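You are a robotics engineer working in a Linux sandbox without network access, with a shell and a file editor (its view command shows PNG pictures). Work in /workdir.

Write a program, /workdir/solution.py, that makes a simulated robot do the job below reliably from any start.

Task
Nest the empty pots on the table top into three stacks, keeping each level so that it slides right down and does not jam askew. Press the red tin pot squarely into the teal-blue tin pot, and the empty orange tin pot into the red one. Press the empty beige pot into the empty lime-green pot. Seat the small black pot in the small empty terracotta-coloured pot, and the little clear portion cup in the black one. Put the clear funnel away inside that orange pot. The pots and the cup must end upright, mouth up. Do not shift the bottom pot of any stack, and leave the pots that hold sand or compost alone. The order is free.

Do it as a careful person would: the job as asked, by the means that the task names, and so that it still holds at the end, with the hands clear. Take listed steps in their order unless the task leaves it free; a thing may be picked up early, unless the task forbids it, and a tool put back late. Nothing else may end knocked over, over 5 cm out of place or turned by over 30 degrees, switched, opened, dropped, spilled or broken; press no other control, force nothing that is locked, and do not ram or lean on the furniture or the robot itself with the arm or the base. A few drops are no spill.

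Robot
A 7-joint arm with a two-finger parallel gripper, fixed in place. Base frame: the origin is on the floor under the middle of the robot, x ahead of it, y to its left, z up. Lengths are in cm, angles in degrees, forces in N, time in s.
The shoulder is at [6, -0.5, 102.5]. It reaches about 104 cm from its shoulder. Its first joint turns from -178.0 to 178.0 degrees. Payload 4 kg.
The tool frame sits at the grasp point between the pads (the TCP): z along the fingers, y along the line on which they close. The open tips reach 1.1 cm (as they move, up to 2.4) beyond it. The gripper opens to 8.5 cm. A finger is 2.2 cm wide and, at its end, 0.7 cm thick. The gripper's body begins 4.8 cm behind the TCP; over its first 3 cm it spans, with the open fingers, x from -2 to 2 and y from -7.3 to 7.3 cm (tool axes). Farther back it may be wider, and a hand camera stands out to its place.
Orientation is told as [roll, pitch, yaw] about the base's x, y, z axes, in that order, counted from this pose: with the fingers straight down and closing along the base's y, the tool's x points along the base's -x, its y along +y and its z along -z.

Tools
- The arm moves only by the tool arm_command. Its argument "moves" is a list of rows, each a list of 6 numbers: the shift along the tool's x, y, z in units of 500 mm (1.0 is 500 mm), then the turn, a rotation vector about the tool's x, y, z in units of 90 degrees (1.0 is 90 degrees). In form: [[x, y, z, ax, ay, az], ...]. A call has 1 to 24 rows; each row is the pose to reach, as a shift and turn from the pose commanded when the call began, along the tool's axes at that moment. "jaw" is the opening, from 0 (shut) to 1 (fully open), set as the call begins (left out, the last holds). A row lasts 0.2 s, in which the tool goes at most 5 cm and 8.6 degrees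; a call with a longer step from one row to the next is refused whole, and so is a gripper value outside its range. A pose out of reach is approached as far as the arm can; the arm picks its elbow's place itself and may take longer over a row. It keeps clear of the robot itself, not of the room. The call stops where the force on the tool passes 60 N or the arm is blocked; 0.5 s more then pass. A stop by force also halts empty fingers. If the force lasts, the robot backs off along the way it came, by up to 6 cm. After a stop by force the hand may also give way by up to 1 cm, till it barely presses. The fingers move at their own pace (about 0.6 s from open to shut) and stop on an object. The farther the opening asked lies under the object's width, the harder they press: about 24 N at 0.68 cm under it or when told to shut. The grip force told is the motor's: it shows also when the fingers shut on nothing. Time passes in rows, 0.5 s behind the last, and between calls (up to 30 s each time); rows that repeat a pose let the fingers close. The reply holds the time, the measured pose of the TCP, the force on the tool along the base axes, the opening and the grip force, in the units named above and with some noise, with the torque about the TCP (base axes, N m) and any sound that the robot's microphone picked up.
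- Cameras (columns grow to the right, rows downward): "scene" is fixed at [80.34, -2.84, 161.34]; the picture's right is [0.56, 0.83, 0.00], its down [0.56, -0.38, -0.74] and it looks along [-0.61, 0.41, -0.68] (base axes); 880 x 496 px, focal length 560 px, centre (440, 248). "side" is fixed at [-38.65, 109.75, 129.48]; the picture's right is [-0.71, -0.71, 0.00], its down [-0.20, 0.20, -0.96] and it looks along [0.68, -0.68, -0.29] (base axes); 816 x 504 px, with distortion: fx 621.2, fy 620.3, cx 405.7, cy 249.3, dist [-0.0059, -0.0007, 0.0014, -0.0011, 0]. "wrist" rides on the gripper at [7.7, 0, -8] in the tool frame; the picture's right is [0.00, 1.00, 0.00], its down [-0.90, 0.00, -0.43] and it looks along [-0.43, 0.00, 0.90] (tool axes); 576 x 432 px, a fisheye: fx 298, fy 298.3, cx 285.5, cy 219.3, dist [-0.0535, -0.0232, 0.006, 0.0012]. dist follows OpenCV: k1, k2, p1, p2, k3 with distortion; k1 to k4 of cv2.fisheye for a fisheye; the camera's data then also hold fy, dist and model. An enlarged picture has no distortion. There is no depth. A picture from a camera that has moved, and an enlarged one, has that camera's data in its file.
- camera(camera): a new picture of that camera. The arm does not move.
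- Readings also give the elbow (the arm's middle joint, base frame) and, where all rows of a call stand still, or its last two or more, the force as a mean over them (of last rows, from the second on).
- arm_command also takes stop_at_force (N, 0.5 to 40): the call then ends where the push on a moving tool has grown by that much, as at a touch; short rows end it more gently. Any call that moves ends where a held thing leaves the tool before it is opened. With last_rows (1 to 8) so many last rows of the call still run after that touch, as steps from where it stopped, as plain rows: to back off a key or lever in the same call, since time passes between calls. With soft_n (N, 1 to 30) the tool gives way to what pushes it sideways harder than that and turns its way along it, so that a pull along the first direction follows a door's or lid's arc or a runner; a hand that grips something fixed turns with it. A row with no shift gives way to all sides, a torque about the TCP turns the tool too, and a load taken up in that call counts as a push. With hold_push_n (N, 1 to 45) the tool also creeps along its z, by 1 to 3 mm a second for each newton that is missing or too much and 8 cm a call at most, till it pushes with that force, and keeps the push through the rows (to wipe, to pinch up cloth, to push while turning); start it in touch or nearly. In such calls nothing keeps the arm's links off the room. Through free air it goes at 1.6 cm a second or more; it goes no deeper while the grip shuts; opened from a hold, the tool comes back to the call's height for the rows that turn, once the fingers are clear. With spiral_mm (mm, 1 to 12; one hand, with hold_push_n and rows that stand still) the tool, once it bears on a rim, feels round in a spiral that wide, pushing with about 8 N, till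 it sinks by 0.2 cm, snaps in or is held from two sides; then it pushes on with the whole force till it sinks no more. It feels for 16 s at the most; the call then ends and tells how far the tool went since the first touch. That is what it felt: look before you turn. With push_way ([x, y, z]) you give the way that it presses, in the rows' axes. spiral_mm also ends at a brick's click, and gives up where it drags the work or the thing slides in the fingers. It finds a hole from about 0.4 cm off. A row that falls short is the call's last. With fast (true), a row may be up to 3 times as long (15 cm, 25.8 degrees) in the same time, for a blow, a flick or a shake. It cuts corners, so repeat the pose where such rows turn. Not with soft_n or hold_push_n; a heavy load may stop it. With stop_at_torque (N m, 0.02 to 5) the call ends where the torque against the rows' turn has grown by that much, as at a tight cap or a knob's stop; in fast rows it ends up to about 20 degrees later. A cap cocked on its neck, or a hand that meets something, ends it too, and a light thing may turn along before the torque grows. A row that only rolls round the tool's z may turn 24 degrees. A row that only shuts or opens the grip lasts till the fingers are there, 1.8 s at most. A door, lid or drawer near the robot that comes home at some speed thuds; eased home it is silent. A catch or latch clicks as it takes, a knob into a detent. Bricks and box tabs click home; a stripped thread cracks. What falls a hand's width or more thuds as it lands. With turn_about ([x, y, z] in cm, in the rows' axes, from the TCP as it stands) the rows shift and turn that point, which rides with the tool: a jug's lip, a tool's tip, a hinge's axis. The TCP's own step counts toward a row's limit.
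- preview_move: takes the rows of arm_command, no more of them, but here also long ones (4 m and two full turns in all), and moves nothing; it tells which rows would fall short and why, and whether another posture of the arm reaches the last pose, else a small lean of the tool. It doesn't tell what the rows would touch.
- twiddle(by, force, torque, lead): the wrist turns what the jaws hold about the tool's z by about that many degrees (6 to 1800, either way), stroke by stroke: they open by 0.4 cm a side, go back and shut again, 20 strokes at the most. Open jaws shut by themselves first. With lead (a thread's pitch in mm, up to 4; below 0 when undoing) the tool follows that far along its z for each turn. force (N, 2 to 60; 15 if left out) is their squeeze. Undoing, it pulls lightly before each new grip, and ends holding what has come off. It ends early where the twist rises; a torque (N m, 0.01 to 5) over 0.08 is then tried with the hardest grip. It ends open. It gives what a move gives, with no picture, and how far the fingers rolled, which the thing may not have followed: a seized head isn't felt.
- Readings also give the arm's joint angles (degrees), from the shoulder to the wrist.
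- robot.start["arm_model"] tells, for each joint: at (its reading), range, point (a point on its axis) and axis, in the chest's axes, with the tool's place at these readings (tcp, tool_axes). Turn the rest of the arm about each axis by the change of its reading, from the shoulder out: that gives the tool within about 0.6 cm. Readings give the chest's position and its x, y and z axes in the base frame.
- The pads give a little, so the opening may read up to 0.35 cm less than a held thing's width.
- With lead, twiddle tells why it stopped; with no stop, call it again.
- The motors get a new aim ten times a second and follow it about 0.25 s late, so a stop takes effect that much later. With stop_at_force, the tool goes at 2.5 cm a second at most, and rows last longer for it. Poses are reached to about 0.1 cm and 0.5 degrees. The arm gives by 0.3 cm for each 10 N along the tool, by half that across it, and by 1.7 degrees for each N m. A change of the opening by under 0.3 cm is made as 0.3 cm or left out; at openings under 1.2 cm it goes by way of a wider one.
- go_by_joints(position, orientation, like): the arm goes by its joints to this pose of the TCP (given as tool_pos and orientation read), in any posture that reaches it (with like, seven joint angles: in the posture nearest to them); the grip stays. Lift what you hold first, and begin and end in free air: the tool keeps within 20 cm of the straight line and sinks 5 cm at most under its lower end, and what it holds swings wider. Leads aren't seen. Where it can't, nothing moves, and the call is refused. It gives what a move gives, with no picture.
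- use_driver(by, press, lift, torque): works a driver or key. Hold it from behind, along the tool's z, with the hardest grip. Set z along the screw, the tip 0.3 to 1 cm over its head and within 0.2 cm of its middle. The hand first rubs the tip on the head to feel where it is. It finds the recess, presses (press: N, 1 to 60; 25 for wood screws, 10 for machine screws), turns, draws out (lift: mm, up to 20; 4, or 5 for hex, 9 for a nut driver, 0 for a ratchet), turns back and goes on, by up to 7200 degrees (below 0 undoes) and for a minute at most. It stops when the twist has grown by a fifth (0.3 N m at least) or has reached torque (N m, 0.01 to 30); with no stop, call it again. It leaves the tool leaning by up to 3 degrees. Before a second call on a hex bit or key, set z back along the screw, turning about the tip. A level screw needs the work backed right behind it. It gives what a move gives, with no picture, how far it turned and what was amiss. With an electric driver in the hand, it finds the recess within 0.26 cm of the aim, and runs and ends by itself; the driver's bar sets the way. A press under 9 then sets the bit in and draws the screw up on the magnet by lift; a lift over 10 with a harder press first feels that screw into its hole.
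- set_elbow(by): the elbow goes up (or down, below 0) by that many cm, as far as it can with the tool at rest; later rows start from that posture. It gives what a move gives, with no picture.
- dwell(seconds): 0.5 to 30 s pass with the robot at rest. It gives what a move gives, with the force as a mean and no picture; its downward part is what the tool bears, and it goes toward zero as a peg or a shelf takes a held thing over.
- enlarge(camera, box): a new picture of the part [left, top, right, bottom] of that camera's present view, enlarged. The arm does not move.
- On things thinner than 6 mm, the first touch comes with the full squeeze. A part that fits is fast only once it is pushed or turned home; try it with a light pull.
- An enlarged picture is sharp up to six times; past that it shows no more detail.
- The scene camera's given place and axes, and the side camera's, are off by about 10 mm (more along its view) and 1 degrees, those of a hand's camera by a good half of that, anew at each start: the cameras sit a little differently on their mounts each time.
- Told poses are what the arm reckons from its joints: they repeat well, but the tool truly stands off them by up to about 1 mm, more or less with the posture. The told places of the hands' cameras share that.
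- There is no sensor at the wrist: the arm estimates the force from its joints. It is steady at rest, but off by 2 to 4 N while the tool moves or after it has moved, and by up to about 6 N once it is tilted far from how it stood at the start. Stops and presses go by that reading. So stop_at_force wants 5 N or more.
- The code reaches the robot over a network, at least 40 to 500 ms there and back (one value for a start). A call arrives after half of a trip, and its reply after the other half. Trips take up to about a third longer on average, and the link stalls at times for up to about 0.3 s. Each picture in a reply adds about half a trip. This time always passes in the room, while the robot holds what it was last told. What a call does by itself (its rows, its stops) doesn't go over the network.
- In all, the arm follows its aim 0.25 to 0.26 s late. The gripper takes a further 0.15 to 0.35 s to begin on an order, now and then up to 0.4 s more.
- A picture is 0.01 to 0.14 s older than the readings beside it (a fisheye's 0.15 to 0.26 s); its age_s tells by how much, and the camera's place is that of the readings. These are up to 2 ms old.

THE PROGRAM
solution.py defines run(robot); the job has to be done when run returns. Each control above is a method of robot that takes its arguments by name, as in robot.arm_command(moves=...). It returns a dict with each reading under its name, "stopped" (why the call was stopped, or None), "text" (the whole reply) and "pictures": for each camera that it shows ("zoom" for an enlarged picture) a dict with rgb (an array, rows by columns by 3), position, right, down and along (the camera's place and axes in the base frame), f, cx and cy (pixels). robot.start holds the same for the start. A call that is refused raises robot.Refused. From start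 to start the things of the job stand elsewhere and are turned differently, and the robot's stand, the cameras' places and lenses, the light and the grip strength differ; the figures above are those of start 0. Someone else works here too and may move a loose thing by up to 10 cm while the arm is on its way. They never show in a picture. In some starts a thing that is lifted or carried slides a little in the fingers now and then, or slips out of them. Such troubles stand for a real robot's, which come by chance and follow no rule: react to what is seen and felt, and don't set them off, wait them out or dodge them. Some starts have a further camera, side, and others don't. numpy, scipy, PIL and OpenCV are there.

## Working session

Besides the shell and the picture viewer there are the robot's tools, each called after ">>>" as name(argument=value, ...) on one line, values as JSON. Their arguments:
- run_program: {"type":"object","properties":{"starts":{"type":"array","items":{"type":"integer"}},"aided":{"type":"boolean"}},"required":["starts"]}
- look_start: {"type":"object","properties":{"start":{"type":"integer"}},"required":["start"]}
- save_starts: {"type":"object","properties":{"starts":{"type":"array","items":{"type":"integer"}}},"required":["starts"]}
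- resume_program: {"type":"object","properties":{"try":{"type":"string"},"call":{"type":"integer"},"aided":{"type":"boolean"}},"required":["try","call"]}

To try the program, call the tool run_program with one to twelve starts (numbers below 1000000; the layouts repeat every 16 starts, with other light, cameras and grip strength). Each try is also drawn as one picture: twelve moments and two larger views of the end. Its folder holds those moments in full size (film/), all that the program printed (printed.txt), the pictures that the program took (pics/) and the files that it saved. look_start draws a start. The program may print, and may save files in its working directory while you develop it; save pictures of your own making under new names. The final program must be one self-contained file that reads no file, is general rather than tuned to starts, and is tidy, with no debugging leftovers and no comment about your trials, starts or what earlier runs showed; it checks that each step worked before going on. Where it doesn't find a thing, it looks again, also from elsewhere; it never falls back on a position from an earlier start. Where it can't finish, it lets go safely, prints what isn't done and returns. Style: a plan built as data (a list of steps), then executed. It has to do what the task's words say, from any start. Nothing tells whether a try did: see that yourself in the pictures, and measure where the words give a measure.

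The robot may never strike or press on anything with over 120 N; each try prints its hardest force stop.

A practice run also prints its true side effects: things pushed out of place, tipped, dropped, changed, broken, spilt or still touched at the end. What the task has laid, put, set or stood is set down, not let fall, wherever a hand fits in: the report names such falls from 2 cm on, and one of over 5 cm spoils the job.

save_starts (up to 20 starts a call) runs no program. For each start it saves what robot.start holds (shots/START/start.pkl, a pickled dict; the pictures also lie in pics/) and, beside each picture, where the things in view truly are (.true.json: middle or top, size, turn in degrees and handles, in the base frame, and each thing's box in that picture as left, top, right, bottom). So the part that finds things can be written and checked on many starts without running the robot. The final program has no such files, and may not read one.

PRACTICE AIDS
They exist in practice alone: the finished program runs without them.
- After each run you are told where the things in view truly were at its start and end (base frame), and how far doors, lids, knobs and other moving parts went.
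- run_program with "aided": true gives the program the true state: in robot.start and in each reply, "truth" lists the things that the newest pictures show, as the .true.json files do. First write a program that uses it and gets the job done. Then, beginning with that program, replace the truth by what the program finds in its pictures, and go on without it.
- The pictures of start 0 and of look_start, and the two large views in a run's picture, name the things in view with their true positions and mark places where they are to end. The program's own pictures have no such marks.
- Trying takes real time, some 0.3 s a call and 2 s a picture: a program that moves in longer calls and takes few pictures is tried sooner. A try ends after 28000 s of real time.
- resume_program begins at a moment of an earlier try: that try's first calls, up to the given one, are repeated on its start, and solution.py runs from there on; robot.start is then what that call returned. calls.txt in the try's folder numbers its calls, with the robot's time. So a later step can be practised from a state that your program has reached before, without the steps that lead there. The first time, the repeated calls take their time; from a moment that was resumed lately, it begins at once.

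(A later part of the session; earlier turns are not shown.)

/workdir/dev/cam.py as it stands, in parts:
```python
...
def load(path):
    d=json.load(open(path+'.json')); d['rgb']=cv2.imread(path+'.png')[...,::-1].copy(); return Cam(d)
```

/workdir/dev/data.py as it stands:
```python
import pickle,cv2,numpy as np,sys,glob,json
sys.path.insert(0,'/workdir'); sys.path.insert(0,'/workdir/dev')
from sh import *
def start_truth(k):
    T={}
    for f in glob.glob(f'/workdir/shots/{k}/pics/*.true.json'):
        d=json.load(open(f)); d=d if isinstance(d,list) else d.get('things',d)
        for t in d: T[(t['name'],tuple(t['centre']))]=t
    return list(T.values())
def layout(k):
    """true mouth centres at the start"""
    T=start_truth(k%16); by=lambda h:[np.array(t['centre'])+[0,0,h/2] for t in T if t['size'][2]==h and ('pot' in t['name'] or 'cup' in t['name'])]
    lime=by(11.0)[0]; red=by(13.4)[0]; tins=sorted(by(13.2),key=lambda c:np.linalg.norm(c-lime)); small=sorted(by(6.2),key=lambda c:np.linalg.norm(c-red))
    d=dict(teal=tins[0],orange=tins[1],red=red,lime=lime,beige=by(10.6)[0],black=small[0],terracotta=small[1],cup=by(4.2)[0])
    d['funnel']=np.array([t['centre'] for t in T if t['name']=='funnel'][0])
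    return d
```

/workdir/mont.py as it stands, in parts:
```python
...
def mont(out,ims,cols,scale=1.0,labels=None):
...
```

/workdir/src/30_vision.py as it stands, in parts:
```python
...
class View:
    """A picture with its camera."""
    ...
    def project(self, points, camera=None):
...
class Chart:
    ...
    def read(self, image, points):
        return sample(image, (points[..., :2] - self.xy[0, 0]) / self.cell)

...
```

>>> run_program(starts=[3,20,21,22,24,26,28,31], aided=true)

```text
start 3: the program ran to its end; ended at 83 s after 44 calls; force stops 0; side effects: none; picture: runs/021_start3/film.png
truly, at the start (base frame, cm): tin plant pot middle [47.5, 38.4, 91.7], turned -25.0 degrees; tin plant pot middle [26.2, 33.2, 91.6], turned 135.0 degrees; tin plant pot middle [40.2, 21.8, 91.6], turned 127.0 degrees; fibre plant pot middle [46.4, 54.7, 90.3], turned 135.0 degrees; fibre plant pot middle [31.8, 48.8, 90.5], turned 135.0 degrees; spare nursery pot middle [61.5, 36.1, 88.1], turned 135.0 degrees; spare nursery pot middle [14.8, 67.2, 88.1], turned 135.0 degrees; portion cup middle [7.8, 61.5, 87.1], turned 135.0 degrees; funnel middle [20.9, 54.7, 86.6], turned 100.0 degrees; cork stopper middle [17.8, 19.1, 87.2], turned -175.0 degrees; planting stick middle [25.3, 19.1, 85.2], turned 99.0 degrees; pebble middle [12.5, 45.2, 90.9], turned -57.0 degrees; cork stopper middle [7.3, 27.9, 87.2], turned 135.0 degrees; terrarium middle [4.3, 45.4, 98.5], turned 135.0 degrees; pebble middle [3.3, 48.0, 91.0], turned -176.0 degrees
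truly, at the end (base frame, cm): tin plant pot middle [47.5, 38.4, 91.7], turned -25.0 degrees; tin plant pot middle [26.2, 33.2, 91.6], turned 135.0 degrees; tin plant pot middle [40.2, 21.8, 91.6], turned 127.0 degrees; fibre plant pot middle [46.4, 54.7, 90.3], turned 135.0 degrees; fibre plant pot middle [31.8, 48.8, 90.5], turned 135.0 degrees; spare nursery pot middle [61.5, 36.1, 88.1], turned 135.0 degrees; spare nursery pot middle [14.8, 67.2, 88.1], turned 135.0 degrees; portion cup middle [7.8, 61.5, 87.1], turned 135.0 degrees; funnel middle [20.9, 54.7, 86.6], turned 100.0 degrees; planting stick middle [52.2, 42.7, 85.2], turned 105.0 degrees; planting stick middle [26.8, 56.7, 85.2], turned 78.0 degrees; moss scrap middle [28.9, 59.3, 85.4], turned -156.0 degrees; stray moss clump middle [37.6, 63.4, 85.6], turned -156.0 degrees; pebble middle [34.5, 64.8, 86.0], turned -116.0 degrees; pebble middle [12.5, 45.2, 90.9], turned -57.0 degrees; creeping fig plant middle [51.1, 65.7, 87.6], turned 135.0 degrees
Traceback (most recent call last):
  File "solution.py", line 1552, in run
    try: _run(Spy(robot))
         ~~~~^^^^^^^^^^^^
  File "solution.py", line 1558, in _run
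    w.survey()
    ~~~~~~~~^^
  File "solution.py", line 925, in survey
    close.append(self.look_at(origin(self.poses[name]), close, slant=36))
                 ~~~~~~~~~~~~^^^^^^^^^^^^^^^^^^^^^^^^^^^^^^^^^^^^^^^^^^^
  File "solution.py", line 1494, in g
    try: r=f(self,*a,**k)
           ~^^^^^^^^^^^^^
  File "solution.py", line 907, in look_at
    self.arm.travel(poses[scores.argmax()], room)
    ~~~~~~~~~~~~~~~^^^^^^^^^^^^^^^^^^^^^^^^^^^^^^
  File "solution.py", line 390, in travel
    raise StepFailed("there is no clear way")
<run_path>.StepFailed: there is no clear way

start 20: the program ran to its end; ended at 77 s after 46 calls; force stops 0; side effects: none; picture: runs/021_start20/film.png
truly, at the start (base frame, cm): tin plant pot middle [43.9, 41.9, 91.7], turned -25.0 degrees; tin plant pot middle [22.6, 36.8, 91.6], turned 135.0 degrees; tin plant pot middle [34.0, 19.6, 91.6], turned -124.0 degrees; fibre plant pot middle [42.8, 58.2, 90.3], turned 135.0 degrees; fibre plant pot middle [28.3, 52.3, 90.5], turned 135.0 degrees; spare nursery pot middle [58.0, 39.6, 88.1], turned 135.0 degrees; spare nursery pot middle [12.3, 68.9, 88.1], turned -39.0 degrees; portion cup middle [4.2, 65.1, 87.1], turned 135.0 degrees; funnel middle [17.4, 58.2, 86.6], turned 100.0 degrees; planting stick middle [21.8, 22.6, 85.2], turned 99.0 degrees; cork stopper middle [14.2, 22.7, 87.2], turned -175.0 degrees; planting stick middle [48.7, 46.2, 85.2], turned 105.0 degrees; pebble middle [8.9, 48.8, 90.9], turned -57.0 degrees; cork stopper middle [3.8, 31.5, 87.2], turned 135.0 degrees; planting stick middle [23.3, 60.2, 85.2], turned 78.0 degrees
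truly, at the end (base frame, cm): tin plant pot middle [43.9, 41.9, 91.7], turned -25.0 degrees; tin plant pot middle [22.6, 36.8, 91.6], turned 135.0 degrees; tin plant pot middle [34.0, 19.6, 91.6], turned -124.0 degrees; fibre plant pot middle [42.8, 58.2, 90.3], turned 135.0 degrees; fibre plant pot middle [28.3, 52.3, 90.5], turned 135.0 degrees; spare nursery pot middle [58.0, 39.6, 88.1], turned 135.0 degrees; spare nursery pot middle [12.3, 68.9, 88.1], turned -39.0 degrees; portion cup middle [4.2, 65.1, 87.1], turned 135.0 degrees; funnel middle [17.4, 58.2, 86.6], turned 100.0 degrees; planting stick middle [21.8, 22.6, 85.2], turned 99.0 degrees; cork stopper middle [14.2, 22.7, 87.2], turned -175.0 degrees; cork stopper middle [3.8, 31.5, 87.2], turned 135.0 degrees
Traceback (most recent call last):
  File "solution.py", line 1552, in run
    try: _run(Spy(robot))
         ~~~~^^^^^^^^^^^^
  File "solution.py", line 1558, in _run
    w.survey()
    ~~~~~~~~^^
  File "solution.py", line 925, in survey
    close.append(self.look_at(origin(self.poses[name]), close, slant=36))
                 ~~~~~~~~~~~~^^^^^^^^^^^^^^^^^^^^^^^^^^^^^^^^^^^^^^^^^^^
  File "solution.py", line 1494, in g
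    try: r=f(self,*a,**k)
           ~^^^^^^^^^^^^^
  File "solution.py", line 907, in look_at
    self.arm.travel(poses[scores.argmax()], room)
    ~~~~~~~~~~~~~~~^^^^^^^^^^^^^^^^^^^^^^^^^^^^^^
  File "solution.py", line 390, in travel
    raise StepFailed("there is no clear way")
<run_path>.StepFailed: there is no clear way

start 21: the program ran to its end; ended at 83 s after 46 calls; force stops 0; side effects: none; picture: runs/021_start21/film.png
truly, at the start (base frame, cm): tin plant pot middle [43.9, 41.9, 91.7], turned -25.0 degrees; tin plant pot middle [22.6, 36.8, 91.6], turned 135.0 degrees; tin plant pot middle [36.1, 23.3, 91.6], turned 135.0 degrees; fibre plant pot middle [42.8, 58.2, 90.3], turned 135.0 degrees; fibre plant pot middle [28.3, 52.3, 90.5], turned 135.0 degrees; spare nursery pot middle [55.6, 32.3, 88.1], turned 50.0 degrees; spare nursery pot middle [11.3, 70.7, 88.1], turned 135.0 degrees; portion cup middle [4.2, 65.1, 87.1], turned 135.0 degrees; funnel middle [17.4, 58.2, 86.6], turned 100.0 degrees; planting stick middle [21.8, 22.6, 85.2], turned 99.0 degrees; cork stopper middle [14.2, 22.7, 87.2], turned -175.0 degrees; planting stick middle [48.7, 46.2, 85.2], turned 105.0 degrees
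truly, at the end (base frame, cm): tin plant pot middle [43.9, 41.9, 91.7], turned -25.0 degrees; tin plant pot middle [22.6, 36.8, 91.6], turned 135.0 degrees; tin plant pot middle [36.1, 23.3, 91.6], turned 135.0 degrees; fibre plant pot middle [42.8, 58.2, 90.3], turned 135.0 degrees; fibre plant pot middle [28.3, 52.3, 90.5], turned 135.0 degrees; spare nursery pot middle [55.6, 32.3, 88.1], turned 50.0 degrees; spare nursery pot middle [11.3, 70.7, 88.1], turned 135.0 degrees; portion cup middle [4.2, 65.1, 87.1], turned 135.0 degrees; funnel middle [17.4, 58.2, 86.6], turned 100.0 degrees; planting stick middle [21.8, 22.6, 85.2], turned 99.0 degrees; cork stopper middle [14.2, 22.7, 87.2], turned -175.0 degrees; planting stick middle [48.7, 46.2, 85.2], turned 105.0 degrees; cork stopper middle [3.8, 31.5, 87.2], turned 135.0 degrees
Traceback (most recent call last):
  File "solution.py", line 1552, in run
    try: _run(Spy(robot))
         ~~~~^^^^^^^^^^^^
  File "solution.py", line 1558, in _run
    w.survey()
    ~~~~~~~~^^
  File "solution.py", line 925, in survey
    close.append(self.look_at(origin(self.poses[name]), close, slant=36))
                 ~~~~~~~~~~~~^^^^^^^^^^^^^^^^^^^^^^^^^^^^^^^^^^^^^^^^^^^
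  File "solution.py", line 1494, in g
    try: r=f(self,*a,**k)
           ~^^^^^^^^^^^^^
  File "solution.py", line 907, in look_at
    self.arm.travel(poses[scores.argmax()], room)
    ~~~~~~~~~~~~~~~^^^^^^^^^^^^^^^^^^^^^^^^^^^^^^
  File "solution.py", line 390, in travel
    raise StepFailed("there is no clear way")
<run_path>.StepFailed: there is no clear way

start 22: the program ran to its end; ended at 20 s after 9 calls; force stops 0; side effects: none; picture: runs/021_start22/film.png
truly, at the start (base frame, cm): tin plant pot middle [51.0, 34.8, 91.7], turned -25.0 degrees; tin plant pot middle [29.7, 29.7, 91.6], turned 135.0 degrees; tin plant pot middle [43.8, 13.0, 91.6], turned 49.0 degrees; fibre plant pot middle [49.9, 51.1, 90.3], turned 135.0 degrees; fibre plant pot middle [35.4, 45.3, 90.5], turned 135.0 degrees; spare nursery pot middle [65.1, 32.5, 88.1], turned 135.0 degrees; spare nursery pot middle [18.4, 63.6, 88.1], turned 135.0 degrees; portion cup middle [11.3, 58.0, 87.1], turned 135.0 degrees; funnel middle [24.4, 51.2, 86.6], turned 100.0 degrees; pebble middle [6.9, 44.4, 91.0], turned -176.0 degrees; terrarium middle [7.9, 41.9, 98.5], turned 135.0 degrees; pebble middle [16.0, 41.7, 90.9], turned -57.0 degrees; cork stopper middle [10.8, 24.4, 87.2], turned 135.0 degrees; pebble middle [21.3, 50.1, 85.9], turned 173.0 degrees; cork stopper middle [21.3, 15.6, 87.2], turned -175.0 degrees
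truly, at the end (base frame, cm): tin plant pot middle [51.0, 34.8, 91.7], turned -25.0 degrees; tin plant pot middle [29.7, 29.7, 91.6], turned 135.0 degrees; tin plant pot middle [43.8, 13.0, 91.6], turned 49.0 degrees; fibre plant pot middle [49.9, 51.1, 90.3], turned 135.0 degrees; fibre plant pot middle [35.4, 45.3, 90.5], turned 135.0 degrees; spare nursery pot middle [65.1, 32.5, 88.1], turned 135.0 degrees; spare nursery pot middle [18.4, 63.6, 88.1], turned 135.0 degrees; portion cup middle [11.3, 58.0, 87.1], turned 135.0 degrees; funnel middle [24.4, 51.2, 86.6], turned 100.0 degrees
Traceback (most recent call last):
  File "solution.py", line 1552, in run
    try: _run(Spy(robot))
         ~~~~^^^^^^^^^^^^
  File "solution.py", line 1558, in _run
    w.survey()
    ~~~~~~~~^^
  File "solution.py", line 914, in survey
    self.find_table()
    ~~~~~~~~~~~~~~~^^
  File "solution.py", line 1494, in g
    try: r=f(self,*a,**k)
           ~^^^^^^^^^^^^^
  File "solution.py", line 949, in find_table
    views += filter(None, [self.look_from(around_robot(54, angle, start[2] + 14), target, 0, room)])
                           ~~~~~~~~~~~~~~^^^^^^^^^^^^^^^^^^^^^^^^^^^^^^^^^^^^^^^^^^^^^^^^^^^^^^^^^
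  File "solution.py", line 886, in look_from
    self.arm.travel(pose, room)
    ~~~~~~~~~~~~~~~^^^^^^^^^^^^
  File "solution.py", line 391, in travel
    self.follow(legs, *((2.0, 5.0) if room.loaded else (3.5, 7.0)))
    ~~~~~~~~~~~^^^^^^^^^^^^^^^^^^^^^^^^^^^^^^^^^^^^^^^^^^^^^^^^^^^^
  File "solution.py", line 364, in follow
    self._arrive(chunk, step, turn)
    ~~~~~~~~~~~~^^^^^^^^^^^^^^^^^^^
  File "solution.py", line 1538, in _arrive
    try: return _arr(s,poses,*a,**k)
                ~~~~^^^^^^^^^^^^^^^^
  File "solution.py", line 381, in _arrive
    raise StepFailed("the arm fell short of its aim")
<run_path>.StepFailed: the arm fell short of its aim

start 24: the program ran to its end; ended at 77 s after 46 calls; force stops 0; side effects: none; picture: runs/021_start24/film.png
truly, at the start (base frame, cm): tin plant pot middle [51.0, 41.9, 91.7], turned -25.0 degrees; tin plant pot middle [29.7, 36.8, 91.6], turned 135.0 degrees; tin plant pot middle [43.0, 19.4, 91.6], turned 147.0 degrees; fibre plant pot middle [49.9, 58.2, 90.3], turned 135.0 degrees; fibre plant pot middle [35.4, 52.3, 90.5], turned 135.0 degrees; spare nursery pot middle [65.1, 39.6, 88.1], turned 135.0 degrees; spare nursery pot middle [16.4, 73.1, 88.1], turned -73.0 degrees; portion cup middle [11.3, 65.1, 87.1], turned 135.0 degrees; funnel middle [24.4, 58.2, 86.6], turned 100.0 degrees; planting stick middle [28.9, 22.6, 85.2], turned 99.0 degrees; cork stopper middle [21.3, 22.7, 87.2], turned -175.0 degrees
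truly, at the end (base frame, cm): tin plant pot middle [51.0, 41.9, 91.7], turned -25.0 degrees; tin plant pot middle [29.7, 36.8, 91.6], turned 135.0 degrees; tin plant pot middle [43.0, 19.4, 91.6], turned 147.0 degrees; fibre plant pot middle [49.9, 58.2, 90.3], turned 135.0 degrees; fibre plant pot middle [35.4, 52.3, 90.5], turned 135.0 degrees; spare nursery pot middle [65.1, 39.6, 88.1], turned 135.0 degrees; spare nursery pot middle [16.4, 73.1, 88.1], turned -73.0 degrees; portion cup middle [11.3, 65.1, 87.1], turned 135.0 degrees; funnel middle [24.4, 58.2, 86.6], turned 100.0 degrees; planting stick middle [28.9, 22.6, 85.2], turned 99.0 degrees; cork stopper middle [21.3, 22.7, 87.2], turned -175.0 degrees; cork stopper middle [10.8, 31.5, 87.2], turned 135.0 degrees
Traceback (most recent call last):
  File "solution.py", line 1552, in run
    try: _run(Spy(robot))
         ~~~~^^^^^^^^^^^^
  File "solution.py", line 1558, in _run
    w.survey()
    ~~~~~~~~^^
  File "solution.py", line 925, in survey
    close.append(self.look_at(origin(self.poses[name]), close, slant=36))
                 ~~~~~~~~~~~~^^^^^^^^^^^^^^^^^^^^^^^^^^^^^^^^^^^^^^^^^^^
  File "solution.py", line 1494, in g
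    try: r=f(self,*a,**k)
           ~^^^^^^^^^^^^^
  File "solution.py", line 907, in look_at
    self.arm.travel(poses[scores.argmax()], room)
    ~~~~~~~~~~~~~~~^^^^^^^^^^^^^^^^^^^^^^^^^^^^^^
  File "solution.py", line 390, in travel
    raise StepFailed("there is no clear way")
<run_path>.StepFailed: there is no clear way

start 26: the program ran to its end; ended at 86 s after 45 calls; force stops 0; side effects: none; picture: runs/021_start26/film.png
truly, at the start (base frame, cm): tin plant pot middle [47.5, 38.4, 91.7], turned -25.0 degrees; tin plant pot middle [26.2, 33.2, 91.6], turned 135.0 degrees; tin plant pot middle [42.2, 16.1, 91.6], turned -148.0 degrees; fibre plant pot middle [46.4, 54.7, 90.3], turned 135.0 degrees; fibre plant pot middle [31.8, 48.8, 90.5], turned 135.0 degrees; spare nursery pot middle [61.9, 32.8, 88.1], turned -129.0 degrees; spare nursery pot middle [13.9, 68.4, 88.1], turned 77.0 degrees; portion cup middle [7.8, 61.5, 87.1], turned 135.0 degrees; funnel middle [20.9, 54.7, 86.6], turned 100.0 degrees; planting stick middle [25.3, 19.1, 85.2], turned 99.0 degrees; cork stopper middle [17.8, 19.1, 87.2], turned -175.0 degrees; cork stopper middle [7.3, 27.9, 87.2], turned 135.0 degrees
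truly, at the end (base frame, cm): tin plant pot middle [47.5, 38.4, 91.7], turned -25.0 degrees; tin plant pot middle [26.2, 33.2, 91.6], turned 135.0 degrees; tin plant pot middle [42.2, 16.1, 91.6], turned -148.0 degrees; fibre plant pot middle [46.4, 54.7, 90.3], turned 135.0 degrees; fibre plant pot middle [31.8, 48.8, 90.5], turned 135.0 degrees; spare nursery pot middle [61.9, 32.8, 88.1], turned -129.0 degrees; spare nursery pot middle [13.9, 68.4, 88.1], turned 77.0 degrees; portion cup middle [7.8, 61.5, 87.1], turned 135.0 degrees; funnel middle [20.9, 54.7, 86.6], turned 100.0 degrees; planting stick middle [25.3, 19.1, 85.2], turned 99.0 degrees; cork stopper middle [17.8, 19.1, 87.2], turned -175.0 degrees
Traceback (most recent call last):
  File "solution.py", line 1552, in run
    try: _run(Spy(robot))
         ~~~~^^^^^^^^^^^^
  File "solution.py", line 1558, in _run
    w.survey()
    ~~~~~~~~^^
  File "solution.py", line 925, in survey
    close.append(self.look_at(origin(self.poses[name]), close, slant=36))
                 ~~~~~~~~~~~~^^^^^^^^^^^^^^^^^^^^^^^^^^^^^^^^^^^^^^^^^^^
  File "solution.py", line 1494, in g
    try: r=f(self,*a,**k)
           ~^^^^^^^^^^^^^
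  File "solution.py", line 907, in look_at
    self.arm.travel(poses[scores.argmax()], room)
    ~~~~~~~~~~~~~~~^^^^^^^^^^^^^^^^^^^^^^^^^^^^^^
  File "solution.py", line 390, in travel
    raise StepFailed("there is no clear way")
<run_path>.StepFailed: there is no clear way

start 28: the program ran to its end; ended at 78 s after 47 calls; force stops 0; side effects: none; picture: runs/021_start28/film.png
truly, at the start (base frame, cm): tin plant pot middle [43.9, 41.9, 91.7], turned -25.0 degrees; tin plant pot middle [22.6, 36.8, 91.6], turned 135.0 degrees; tin plant pot middle [34.4, 27.4, 91.6], turned 38.0 degrees; fibre plant pot middle [42.8, 58.2, 90.3], turned 135.0 degrees; fibre plant pot middle [28.3, 52.3, 90.5], turned 135.0 degrees; spare nursery pot middle [58.0, 39.6, 88.1], turned 135.0 degrees; spare nursery pot middle [11.3, 70.7, 88.1], turned 135.0 degrees; portion cup middle [4.2, 65.1, 87.1], turned 135.0 degrees; funnel middle [17.4, 58.2, 86.6], turned 100.0 degrees; planting stick middle [21.8, 22.6, 85.2], turned 99.0 degrees; cork stopper middle [14.2, 22.7, 87.2], turned -175.0 degrees
truly, at the end (base frame, cm): tin plant pot middle [43.9, 41.9, 91.7], turned -25.0 degrees; tin plant pot middle [22.6, 36.8, 91.6], turned 135.0 degrees; tin plant pot middle [34.4, 27.4, 91.6], turned 38.0 degrees; fibre plant pot middle [42.8, 58.2, 90.3], turned 135.0 degrees; fibre plant pot middle [28.3, 52.3, 90.5], turned 135.0 degrees; spare nursery pot middle [58.0, 39.6, 88.1], turned 135.0 degrees; spare nursery pot middle [11.3, 70.7, 88.1], turned 135.0 degrees; portion cup middle [4.2, 65.1, 87.1], turned 135.0 degrees; funnel middle [17.4, 58.2, 86.6], turned 100.0 degrees; planting stick middle [21.8, 22.6, 85.2], turned 99.0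 degrees; cork stopper middle [14.2, 22.7, 87.2], turned -175.0 degrees; planting stick middle [48.7, 46.2, 85.2], turned 105.0 degrees; cork stopper middle [3.8, 31.5, 87.2], turned 135.0 degrees
Traceback (most recent call last):
  File "solution.py", line 1552, in run
    try: _run(Spy(robot))
         ~~~~^^^^^^^^^^^^
  File "solution.py", line 1558, in _run
    w.survey()
    ~~~~~~~~^^
  File "solution.py", line 925, in survey
    close.append(self.look_at(origin(self.poses[name]), close, slant=36))
                 ~~~~~~~~~~~~^^^^^^^^^^^^^^^^^^^^^^^^^^^^^^^^^^^^^^^^^^^
  File "solution.py", line 1494, in g
    try: r=f(self,*a,**k)
           ~^^^^^^^^^^^^^
  File "solution.py", line 907, in look_at
    self.arm.travel(poses[scores.argmax()], room)
    ~~~~~~~~~~~~~~~^^^^^^^^^^^^^^^^^^^^^^^^^^^^^^
  File "solution.py", line 390, in travel
    raise StepFailed("there is no clear way")
<run_path>.StepFailed: there is no clear way

start 31: the program ran to its end; ended at 91 s after 51 calls; force stops 0; side effects: none; picture: runs/021_start31/film.png
truly, at the start (base frame, cm): tin plant pot middle [60.7, -1.4, 91.7], turned -70.0 degrees; tin plant pot middle [42.0, 10.0, 91.6], turned 90.0 degrees; tin plant pot middle [39.3, -10.3, 91.6], turned 105.0 degrees; fibre plant pot middle [71.4, 10.9, 90.3], turned 90.0 degrees; fibre plant pot middle [57.0, 17.0, 90.5], turned 90.0 degrees; spare nursery pot middle [64.1, -15.9, 88.1], turned 98.0 degrees; spare nursery pot middle [58.0, 42.0, 88.1], turned 90.0 degrees; portion cup middle [49.0, 43.0, 87.1], turned 90.0 degrees; funnel middle [53.5, 28.9, 86.6], turned 55.0 degrees; terrarium middle [35.2, 34.1, 98.5], turned 90.0 degrees; pebble middle [36.3, 36.6, 91.0], turned 139.0 degrees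; cork stopper middle [24.9, 19.6, 87.2], turned 90.0 degrees; pebble middle [40.8, 28.2, 90.9], turned -102.0 degrees; cork stopper middle [26.1, 6.0, 87.2], turned 140.0 degrees; pebble middle [50.4, 30.4, 85.9], turned 128.0 degrees; planting stick middle [31.4, 0.6, 85.2], turned 54.0 degrees
truly, at the end (base frame, cm): tin plant pot middle [60.7, -1.4, 91.7], turned -70.0 degrees; tin plant pot middle [42.0, 10.0, 91.6], turned 90.0 degrees; tin plant pot middle [39.3, -10.3, 91.6], turned 105.0 degrees; fibre plant pot middle [71.4, 10.9, 90.3], turned 90.0 degrees; fibre plant pot middle [57.0, 17.0, 90.5], turned 90.0 degrees; spare nursery pot middle [64.1, -15.9, 88.1], turned 98.0 degrees; spare nursery pot middle [58.0, 42.0, 88.1], turned 90.0 degrees; portion cup middle [49.0, 43.0, 87.1], turned 90.0 degrees; funnel middle [53.5, 28.9, 86.6], turned 55.0 degrees; planting stick middle [67.1, -1.7, 85.2], turned 60.0 degrees; planting stick middle [59.0, 26.2, 85.2], turned 33.0 degrees; moss scrap middle [62.4, 26.5, 85.4], turned 159.0 degrees; stray moss clump middle [71.4, 23.3, 85.6], turned 159.0 degrees; pebble middle [40.8, 28.2, 90.9], turned -102.0 degrees; pebble middle [70.2, 26.4, 86.0], turned -161.0 degrees; creeping fig plant middle [82.6, 15.4, 87.6], turned 90.0 degrees
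Traceback (most recent call last):
  File "solution.py", line 1552, in run
    try: _run(Spy(robot))
         ~~~~^^^^^^^^^^^^
  File "solution.py", line 1558, in _run
    w.survey()
    ~~~~~~~~^^
  File "solution.py", line 925, in survey
    close.append(self.look_at(origin(self.poses[name]), close, slant=36))
                 ~~~~~~~~~~~~^^^^^^^^^^^^^^^^^^^^^^^^^^^^^^^^^^^^^^^^^^^
  File "solution.py", line 1494, in g
    try: r=f(self,*a,**k)
           ~^^^^^^^^^^^^^
  File "solution.py", line 907, in look_at
    self.arm.travel(poses[scores.argmax()], room)
    ~~~~~~~~~~~~~~~^^^^^^^^^^^^^^^^^^^^^^^^^^^^^^
  File "solution.py", line 390, in travel
    raise StepFailed("there is no clear way")
<run_path>.StepFailed: there is no clear way
```

```bash
cd /workdir; cat runs/021_start22/joints.txt; grep SHORT runs/021_start22/log.txt | cut -c1-300; echo; cat runs/021_start20/joints.txt; python3 - <<'E'
import pickle
for k in range(16):
    d=pickle.load(open(f'shots/{k}/start.pkl','rb')); print(k,d['tool_pos'],d['orientation'],d['joint angles'])
E
```

```text
5.4 arm_command  j [81.8, 17.3, -12.8, 49.5, 5.0, 99.2, -2.9] az 89 off [2.2, 0.1, -0.1] room 5.8
12.5 arm_command  j [96.4, 32.6, -86.0, 48.3, 47.0, 109.3, -25.7] az 130 off [6.2, 12.9, -4.5] room 5.8
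13.4 set_elbow 4.536860872737236 j [96.3, 32.6, -86.1, 48.4, 47.0, 109.2, -25.8] az 130 off [6.3, 12.9, -4.5] room 5.8
18.5 arm_command  j [110.2, 40.2, -86.9, 31.5, 62.8, 115.9, -19.6] az 129 off [4.2, 10.5, -4.7] room 2.5
  19.7 #1     SHORT [64.05, 80.15] goal [35.34, 37.57, 126.39] x [0.63, 0.73, 0.25] z [0.16, 0.19, -0.97] room [5.4] j [110.3, 40.1, -86.9, 31.5, 62.8, 115.8, -19.6] elbow [-2.21, 25.4, 135.13] [[12.96, 9.1, 142.99]] time: 19.7 tool_pos: [-28.55, 42.12, 125.44] orientation: [0.2, 14.6, -50.5] contac

5.2 arm_command  j [62.5, 14.5, 21.6, 60.7, -6.8, 91.2, 4.9] az 48 off [-1.5, 1.5, -0.0] room 4.7
9.3 arm_command  j [90.7, 14.6, 4.1, 59.7, -1.5, 91.4, 1.0] az 88 off [0.1, 0.0, -0.0] room 4.8
18.1 arm_command  j [56.8, 20.2, 19.1, 52.7, 6.8, 106.9, -86.8] az 46 off [-1.5, 1.5, -0.1] room 3.6
19.1 arm_command  j [57.2, 20.1, 19.0, 53.2, 7.3, 106.8, -86.9] az 47 off [-1.5, 1.6, -0.2] room 3.7
22.9 arm_command  j [37.2, 29.5, 9.8, 37.4, -3.4, 99.4, -37.9] az 34 off [-0.4, 0.6, 0.0] room 3.2
23.9 arm_command  j [37.8, 29.6, 10.0, 37.0, -2.9, 99.8, -38.2] az 34 off [-0.5, 0.7, -0.0] room 3.2
27.3 arm_command  j [77.2, 15.3, 9.0, 64.1, 19.9, 85.6, -99.0] az 71 off [-0.6, 0.2, -0.1] room 5.2
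28.3 arm_command  j [77.4, 14.9, 9.0, 65.1, 20.4, 84.8, -99.4] az 71 off [-0.6, 0.3, -0.0] room 5.0
33.4 arm_command  j [51.8, 34.0, -6.6, 31.7, 4.5, 97.4, -1.6] az 54 off [1.2, -0.7, -0.1] room 2.3
36.6 arm_command  j [54.0, 16.6, -6.5, 54.2, 2.2, 105.1, -1.2] az 58 off [1.3, -0.6, -0.1] room 5.0
42.0 arm_command  j [32.1, 16.5, -21.6, 64.0, -15.8, 84.2, 96.8] az 47 off [2.8, -2.2, -0.2] room 5.1
45.2 arm_command  j [55.1, 22.5, -27.7, 51.1, -2.8, 107.5, 84.4] az 70 off [4.5, -1.1, -0.5] room 3.2
48.8 arm_command  j [76.4, 30.3, -15.0, 36.9, 6.0, 99.6, 37.3] az 82 off [2.7, -0.2, -0.2] room 3.3
52.6 arm_command  j [71.4, 27.0, -5.6, 45.0, 3.3, 88.0, -2.0] az 74 off [1.4, -0.3, -0.1] room 5.0
66.7 arm_command  j [66.5, 37.3, 0.7, 44.2, 23.3, 101.7, 26.0] az 66 off [0.5, -0.2, -0.0] room 4.8
67.6 arm_command  j [66.8, 37.5, 0.8, 43.8, 23.5, 102.3, 26.1] az 67 off [0.4, -0.2, -0.1] room 4.7
72.0 arm_command  j [5.2, 38.5, -14.7, 64.8, -37.3, 90.4, 65.9] az 13 off [1.0, -3.8, -0.4] room 10.3
76.1 arm_command  j [-36.4, 13.8, -9.3, 111.3, -40.6, 89.7, 126.5] az -29 off [-0.9, -1.7, -0.0] room 4.2
0 [36.05, 10.75, 117.38] [0.0, 0.0, 0.0] [0.8, 1.6, -19.3, 81.6, 0.5, 96.9, 160.0]
1 [36.66, 25.06, 117.39] [0.1, 0.0, 0.0] [38.0, 11.6, -1.4, 69.9, 0.3, 98.4, 140.7]
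2 [33.07, 17.92, 117.38] [0.0, 0.0, 0.1] [22.3, 2.1, -11.5, 81.0, 0.4, 96.9, 146.4]
3 [27.01, 26.2, 120.54] [0.1, 0.0, 0.0] [57.0, 3.8, 6.7, 73.3, -0.5, 102.8, 129.5]
4 [12.6, 35.43, 117.41] [0.1, 0.0, 0.1] [79.1, 6.6, -0.1, 75.9, 0.0, 97.4, 100.9]
5 [10.73, 36.03, 120.34] [0.1, 0.0, 0.0] [82.5, 7.7, 0.3, 69.2, 0.0, 103.0, 97.8]
6 [2.65, 37.51, 117.42] [0.0, 0.0, 0.1] [95.6, 8.9, 0.9, 73.2, -0.1, 97.8, 85.3]
7 [11.05, 35.96, 117.43] [0.1, 0.0, 0.1] [82.8, 6.9, 1.2, 75.5, -0.1, 97.5, 98.4]
8 [29.01, 23.98, 120.92] [0.0, 0.0, -0.1] [46.3, 3.6, 0.4, 72.8, 0.0, 103.6, 134.0]
9 [33.3, 17.54, 117.36] [0.0, 0.0, 0.0] [21.5, 2.1, -11.5, 81.1, 0.4, 96.9, 147.0]
10 [42.45, 16.61, 122.27] [0.0, -0.1, 0.0] [7.6, 15.8, -26.3, 56.9, 7.4, 108.7, 149.3]
11 [35.87, 11.58, 120.57] [0.2, -0.1, 0.0] [127.0, -19.6, 77.0, 77.0, 19.9, 106.3, 135.1]
12 [17.91, 33.03, 120.23] [0.0, 0.0, -0.1] [71.4, 6.0, 1.7, 71.4, -0.2, 102.6, 110.1]
13 [10.95, 35.99, 117.42] [0.0, 0.0, 0.1] [82.9, 7.0, 1.1, 75.5, -0.1, 97.5, 98.3]
14 [12.47, 35.48, 121.52] [0.0, 0.0, 0.1] [81.3, 7.7, 2.2, 67.0, -0.3, 105.3, 100.9]
15 [32.66, -18.68, 120.92] [0.0, 0.1, 0.0] [-1.8, 2.2, 35.8, 74.6, -1.3, 103.6, -142.7]
```

```bash
cd /workdir; python3 - <<'E'
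import pickle
for k in range(16):
    d=pickle.load(open(f'shots/{k}/start.pkl','rb')); print(k,d['arm_model']['range'][:3],d['chest position'],d['elbow'],d.get('joints allow a turn about the tool\'s z of'))
print(d['text'])
E
cat runs/021_start22/calls.txt
```

```text
0 [[-175.0, 175.0], [-126.0, 126.0], [-175.0, 175.0]] [-0.0, -0.02, 102.5] [7.01, -0.59, 144.5] None
1 [[-175.0, 175.0], [-126.0, 126.0], [-175.0, 175.0]] [-0.01, -0.01, 102.48] [13.0, 4.78, 143.71] None
2 [[-175.0, 175.0], [-126.0, 126.0], [-175.0, 175.0]] [0.02, -0.02, 102.49] [7.5, -0.01, 144.5] None
3 [[-175.0, 175.0], [-126.0, 126.0], [-175.0, 175.0]] [0.0, 0.0, 102.47] [8.01, 2.11, 144.52] None
4 [[-175.0, 175.0], [-126.0, 126.0], [-175.0, 175.0]] [0.01, -0.01, 102.48] [7.4, 4.59, 144.3] None
5 [[-175.0, 175.0], [-126.0, 126.0], [-175.0, 175.0]] [-0.01, -0.01, 102.47] [7.3, 5.59, 144.2] None
6 [[-175.0, 175.0], [-126.0, 126.0], [-175.0, 175.0]] [-0.0, -0.0, 102.49] [5.89, 6.5, 144.01] None
7 [[-175.0, 175.0], [-126.0, 126.0], [-175.0, 175.0]] [-0.0, -0.01, 102.47] [7.19, 5.01, 144.19] None
8 [[-175.0, 175.0], [-126.0, 126.0], [-175.0, 175.0]] [-0.01, 0.02, 102.47] [8.19, 1.49, 144.49] None
9 [[-175.0, 175.0], [-126.0, 126.0], [-175.0, 175.0]] [0.01, 0.0, 102.48] [7.49, 0.01, 144.48] None
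10 [[-175.0, 175.0], [-126.0, 126.0], [-175.0, 175.0]] [0.0, -0.01, 102.49] [17.19, 0.89, 143.0] None
11 [[-175.0, 175.0], [-126.0, 126.0], [-175.0, 175.0]] [-0.0, -0.01, 102.47] [14.99, -10.2, 142.3] None
12 [[-175.0, 175.0], [-126.0, 126.0], [-175.0, 175.0]] [-0.01, -0.0, 102.47] [7.91, 4.01, 144.3] None
13 [[-175.0, 175.0], [-126.0, 126.0], [-175.0, 175.0]] [0.01, -0.0, 102.48] [7.2, 5.0, 144.21] None
14 [[-175.0, 175.0], [-126.0, 126.0], [-175.0, 175.0]] [-0.01, 0.0, 102.49] [7.4, 5.52, 144.2] None
15 [[-175.0, 175.0], [-126.0, 126.0], [-175.0, 175.0]] [-0.01, -0.01, 102.49] [8.0, -0.7, 144.49] None
time: 0.0
tool_pos: [32.66, -18.68, 120.92]
orientation: [0.0, 0.1, 0.0]
contact_force: [0.0, 0.0, 0.0]
moment: [0.0, 0.0, 0.0]
gripper_width: 8.53
finger_force: 0.0
joint angles: [-1.8, 2.2, 35.8, 74.6, -1.3, 103.6, -142.7]
elbow: [8.0, -0.7, 144.49]
chest position: [-0.01, -0.01, 102.49]
chest axes: [[1.0, 0.0004, 0.0], [-0.0004, 1.0, 0.0], [0.0, 0.0, 1.0]]
1 5.4 s arm_command
2 6.5 s dwell
3 6.7 s camera
4 12.5 s arm_command
5 13.4 s set_elbow
6 14.6 s dwell
7 14.7 s camera
8 18.5 s arm_command
9 19.7 s dwell
```

View /workdir/runs/021_start22/film.png

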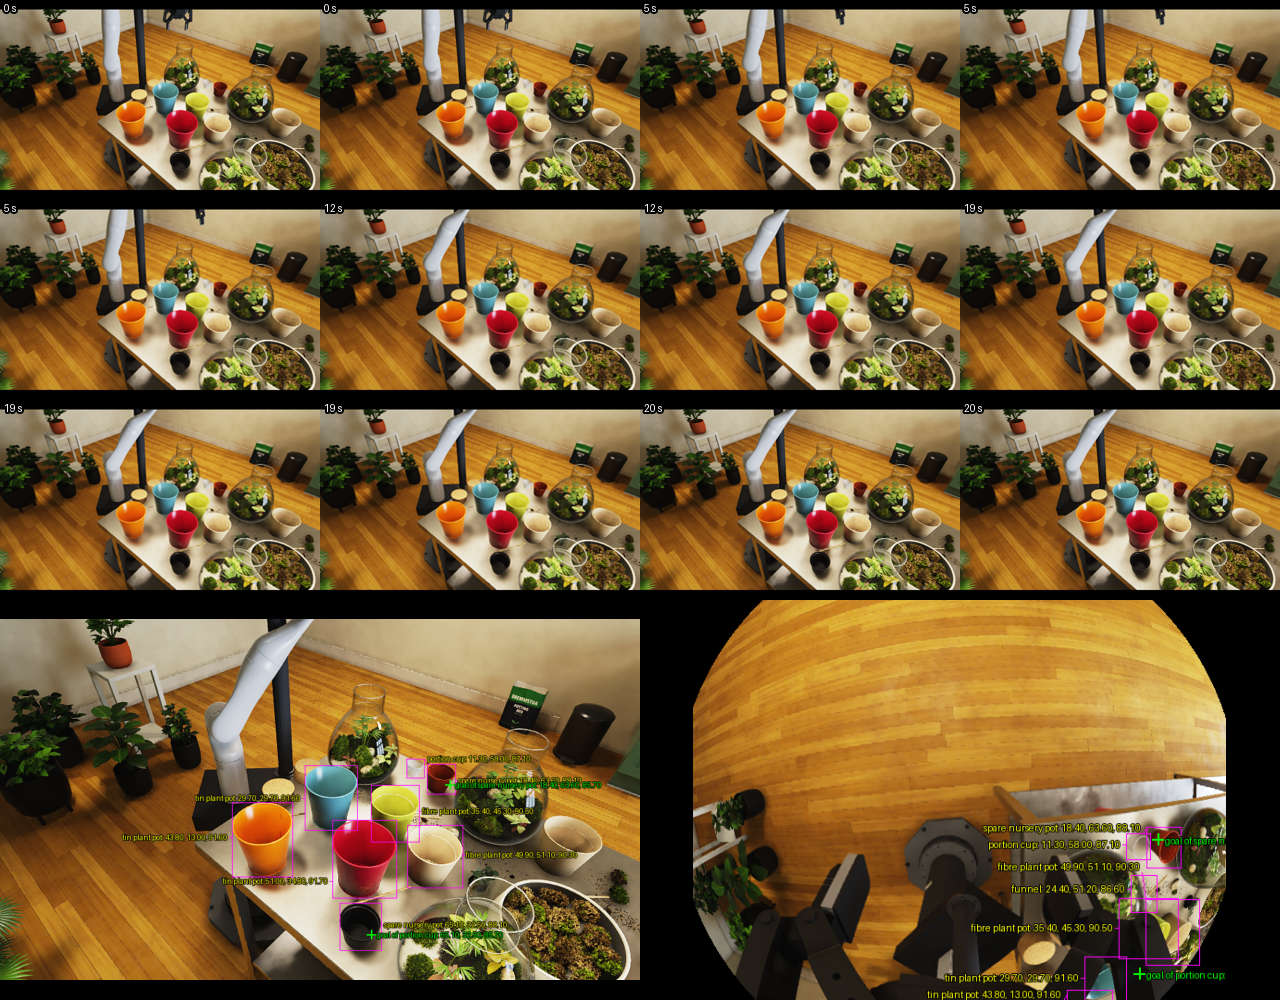

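```bash
cd /workdir; cat > /tmp/t.py <<'E'
exec(open('/workdir/dev/lib.py').read())
ims=[];lab=[]
for k in (0,6,11,15):
    d=pickle.load(open(f'shots/{k}/start.pkl','rb'))
    for c in ('scene','side'):
        if c in d['pictures']:
            p=d['pictures'][c]; v=View(p); im=np.ascontiguousarray(p['rgb'][...,::-1])
            for x in (-20,-15,-10,-5):
                for y in (10,15,20):
                    for z in (95,):
                        cv2.circle(im,tuple(v.project(np.array([x,y,z],float)).astype(int).tolist()),2,(0,255,0) if (x,y)!=(-10,15) else (0,0,255),-1)
            ims.append(cv2.resize(im,(700,400))); lab.append(f'{k} {c}')
mont('v/a.png',ims,2,1,lab)
E
python3 /tmp/t.py
```

```text
(no output)
```

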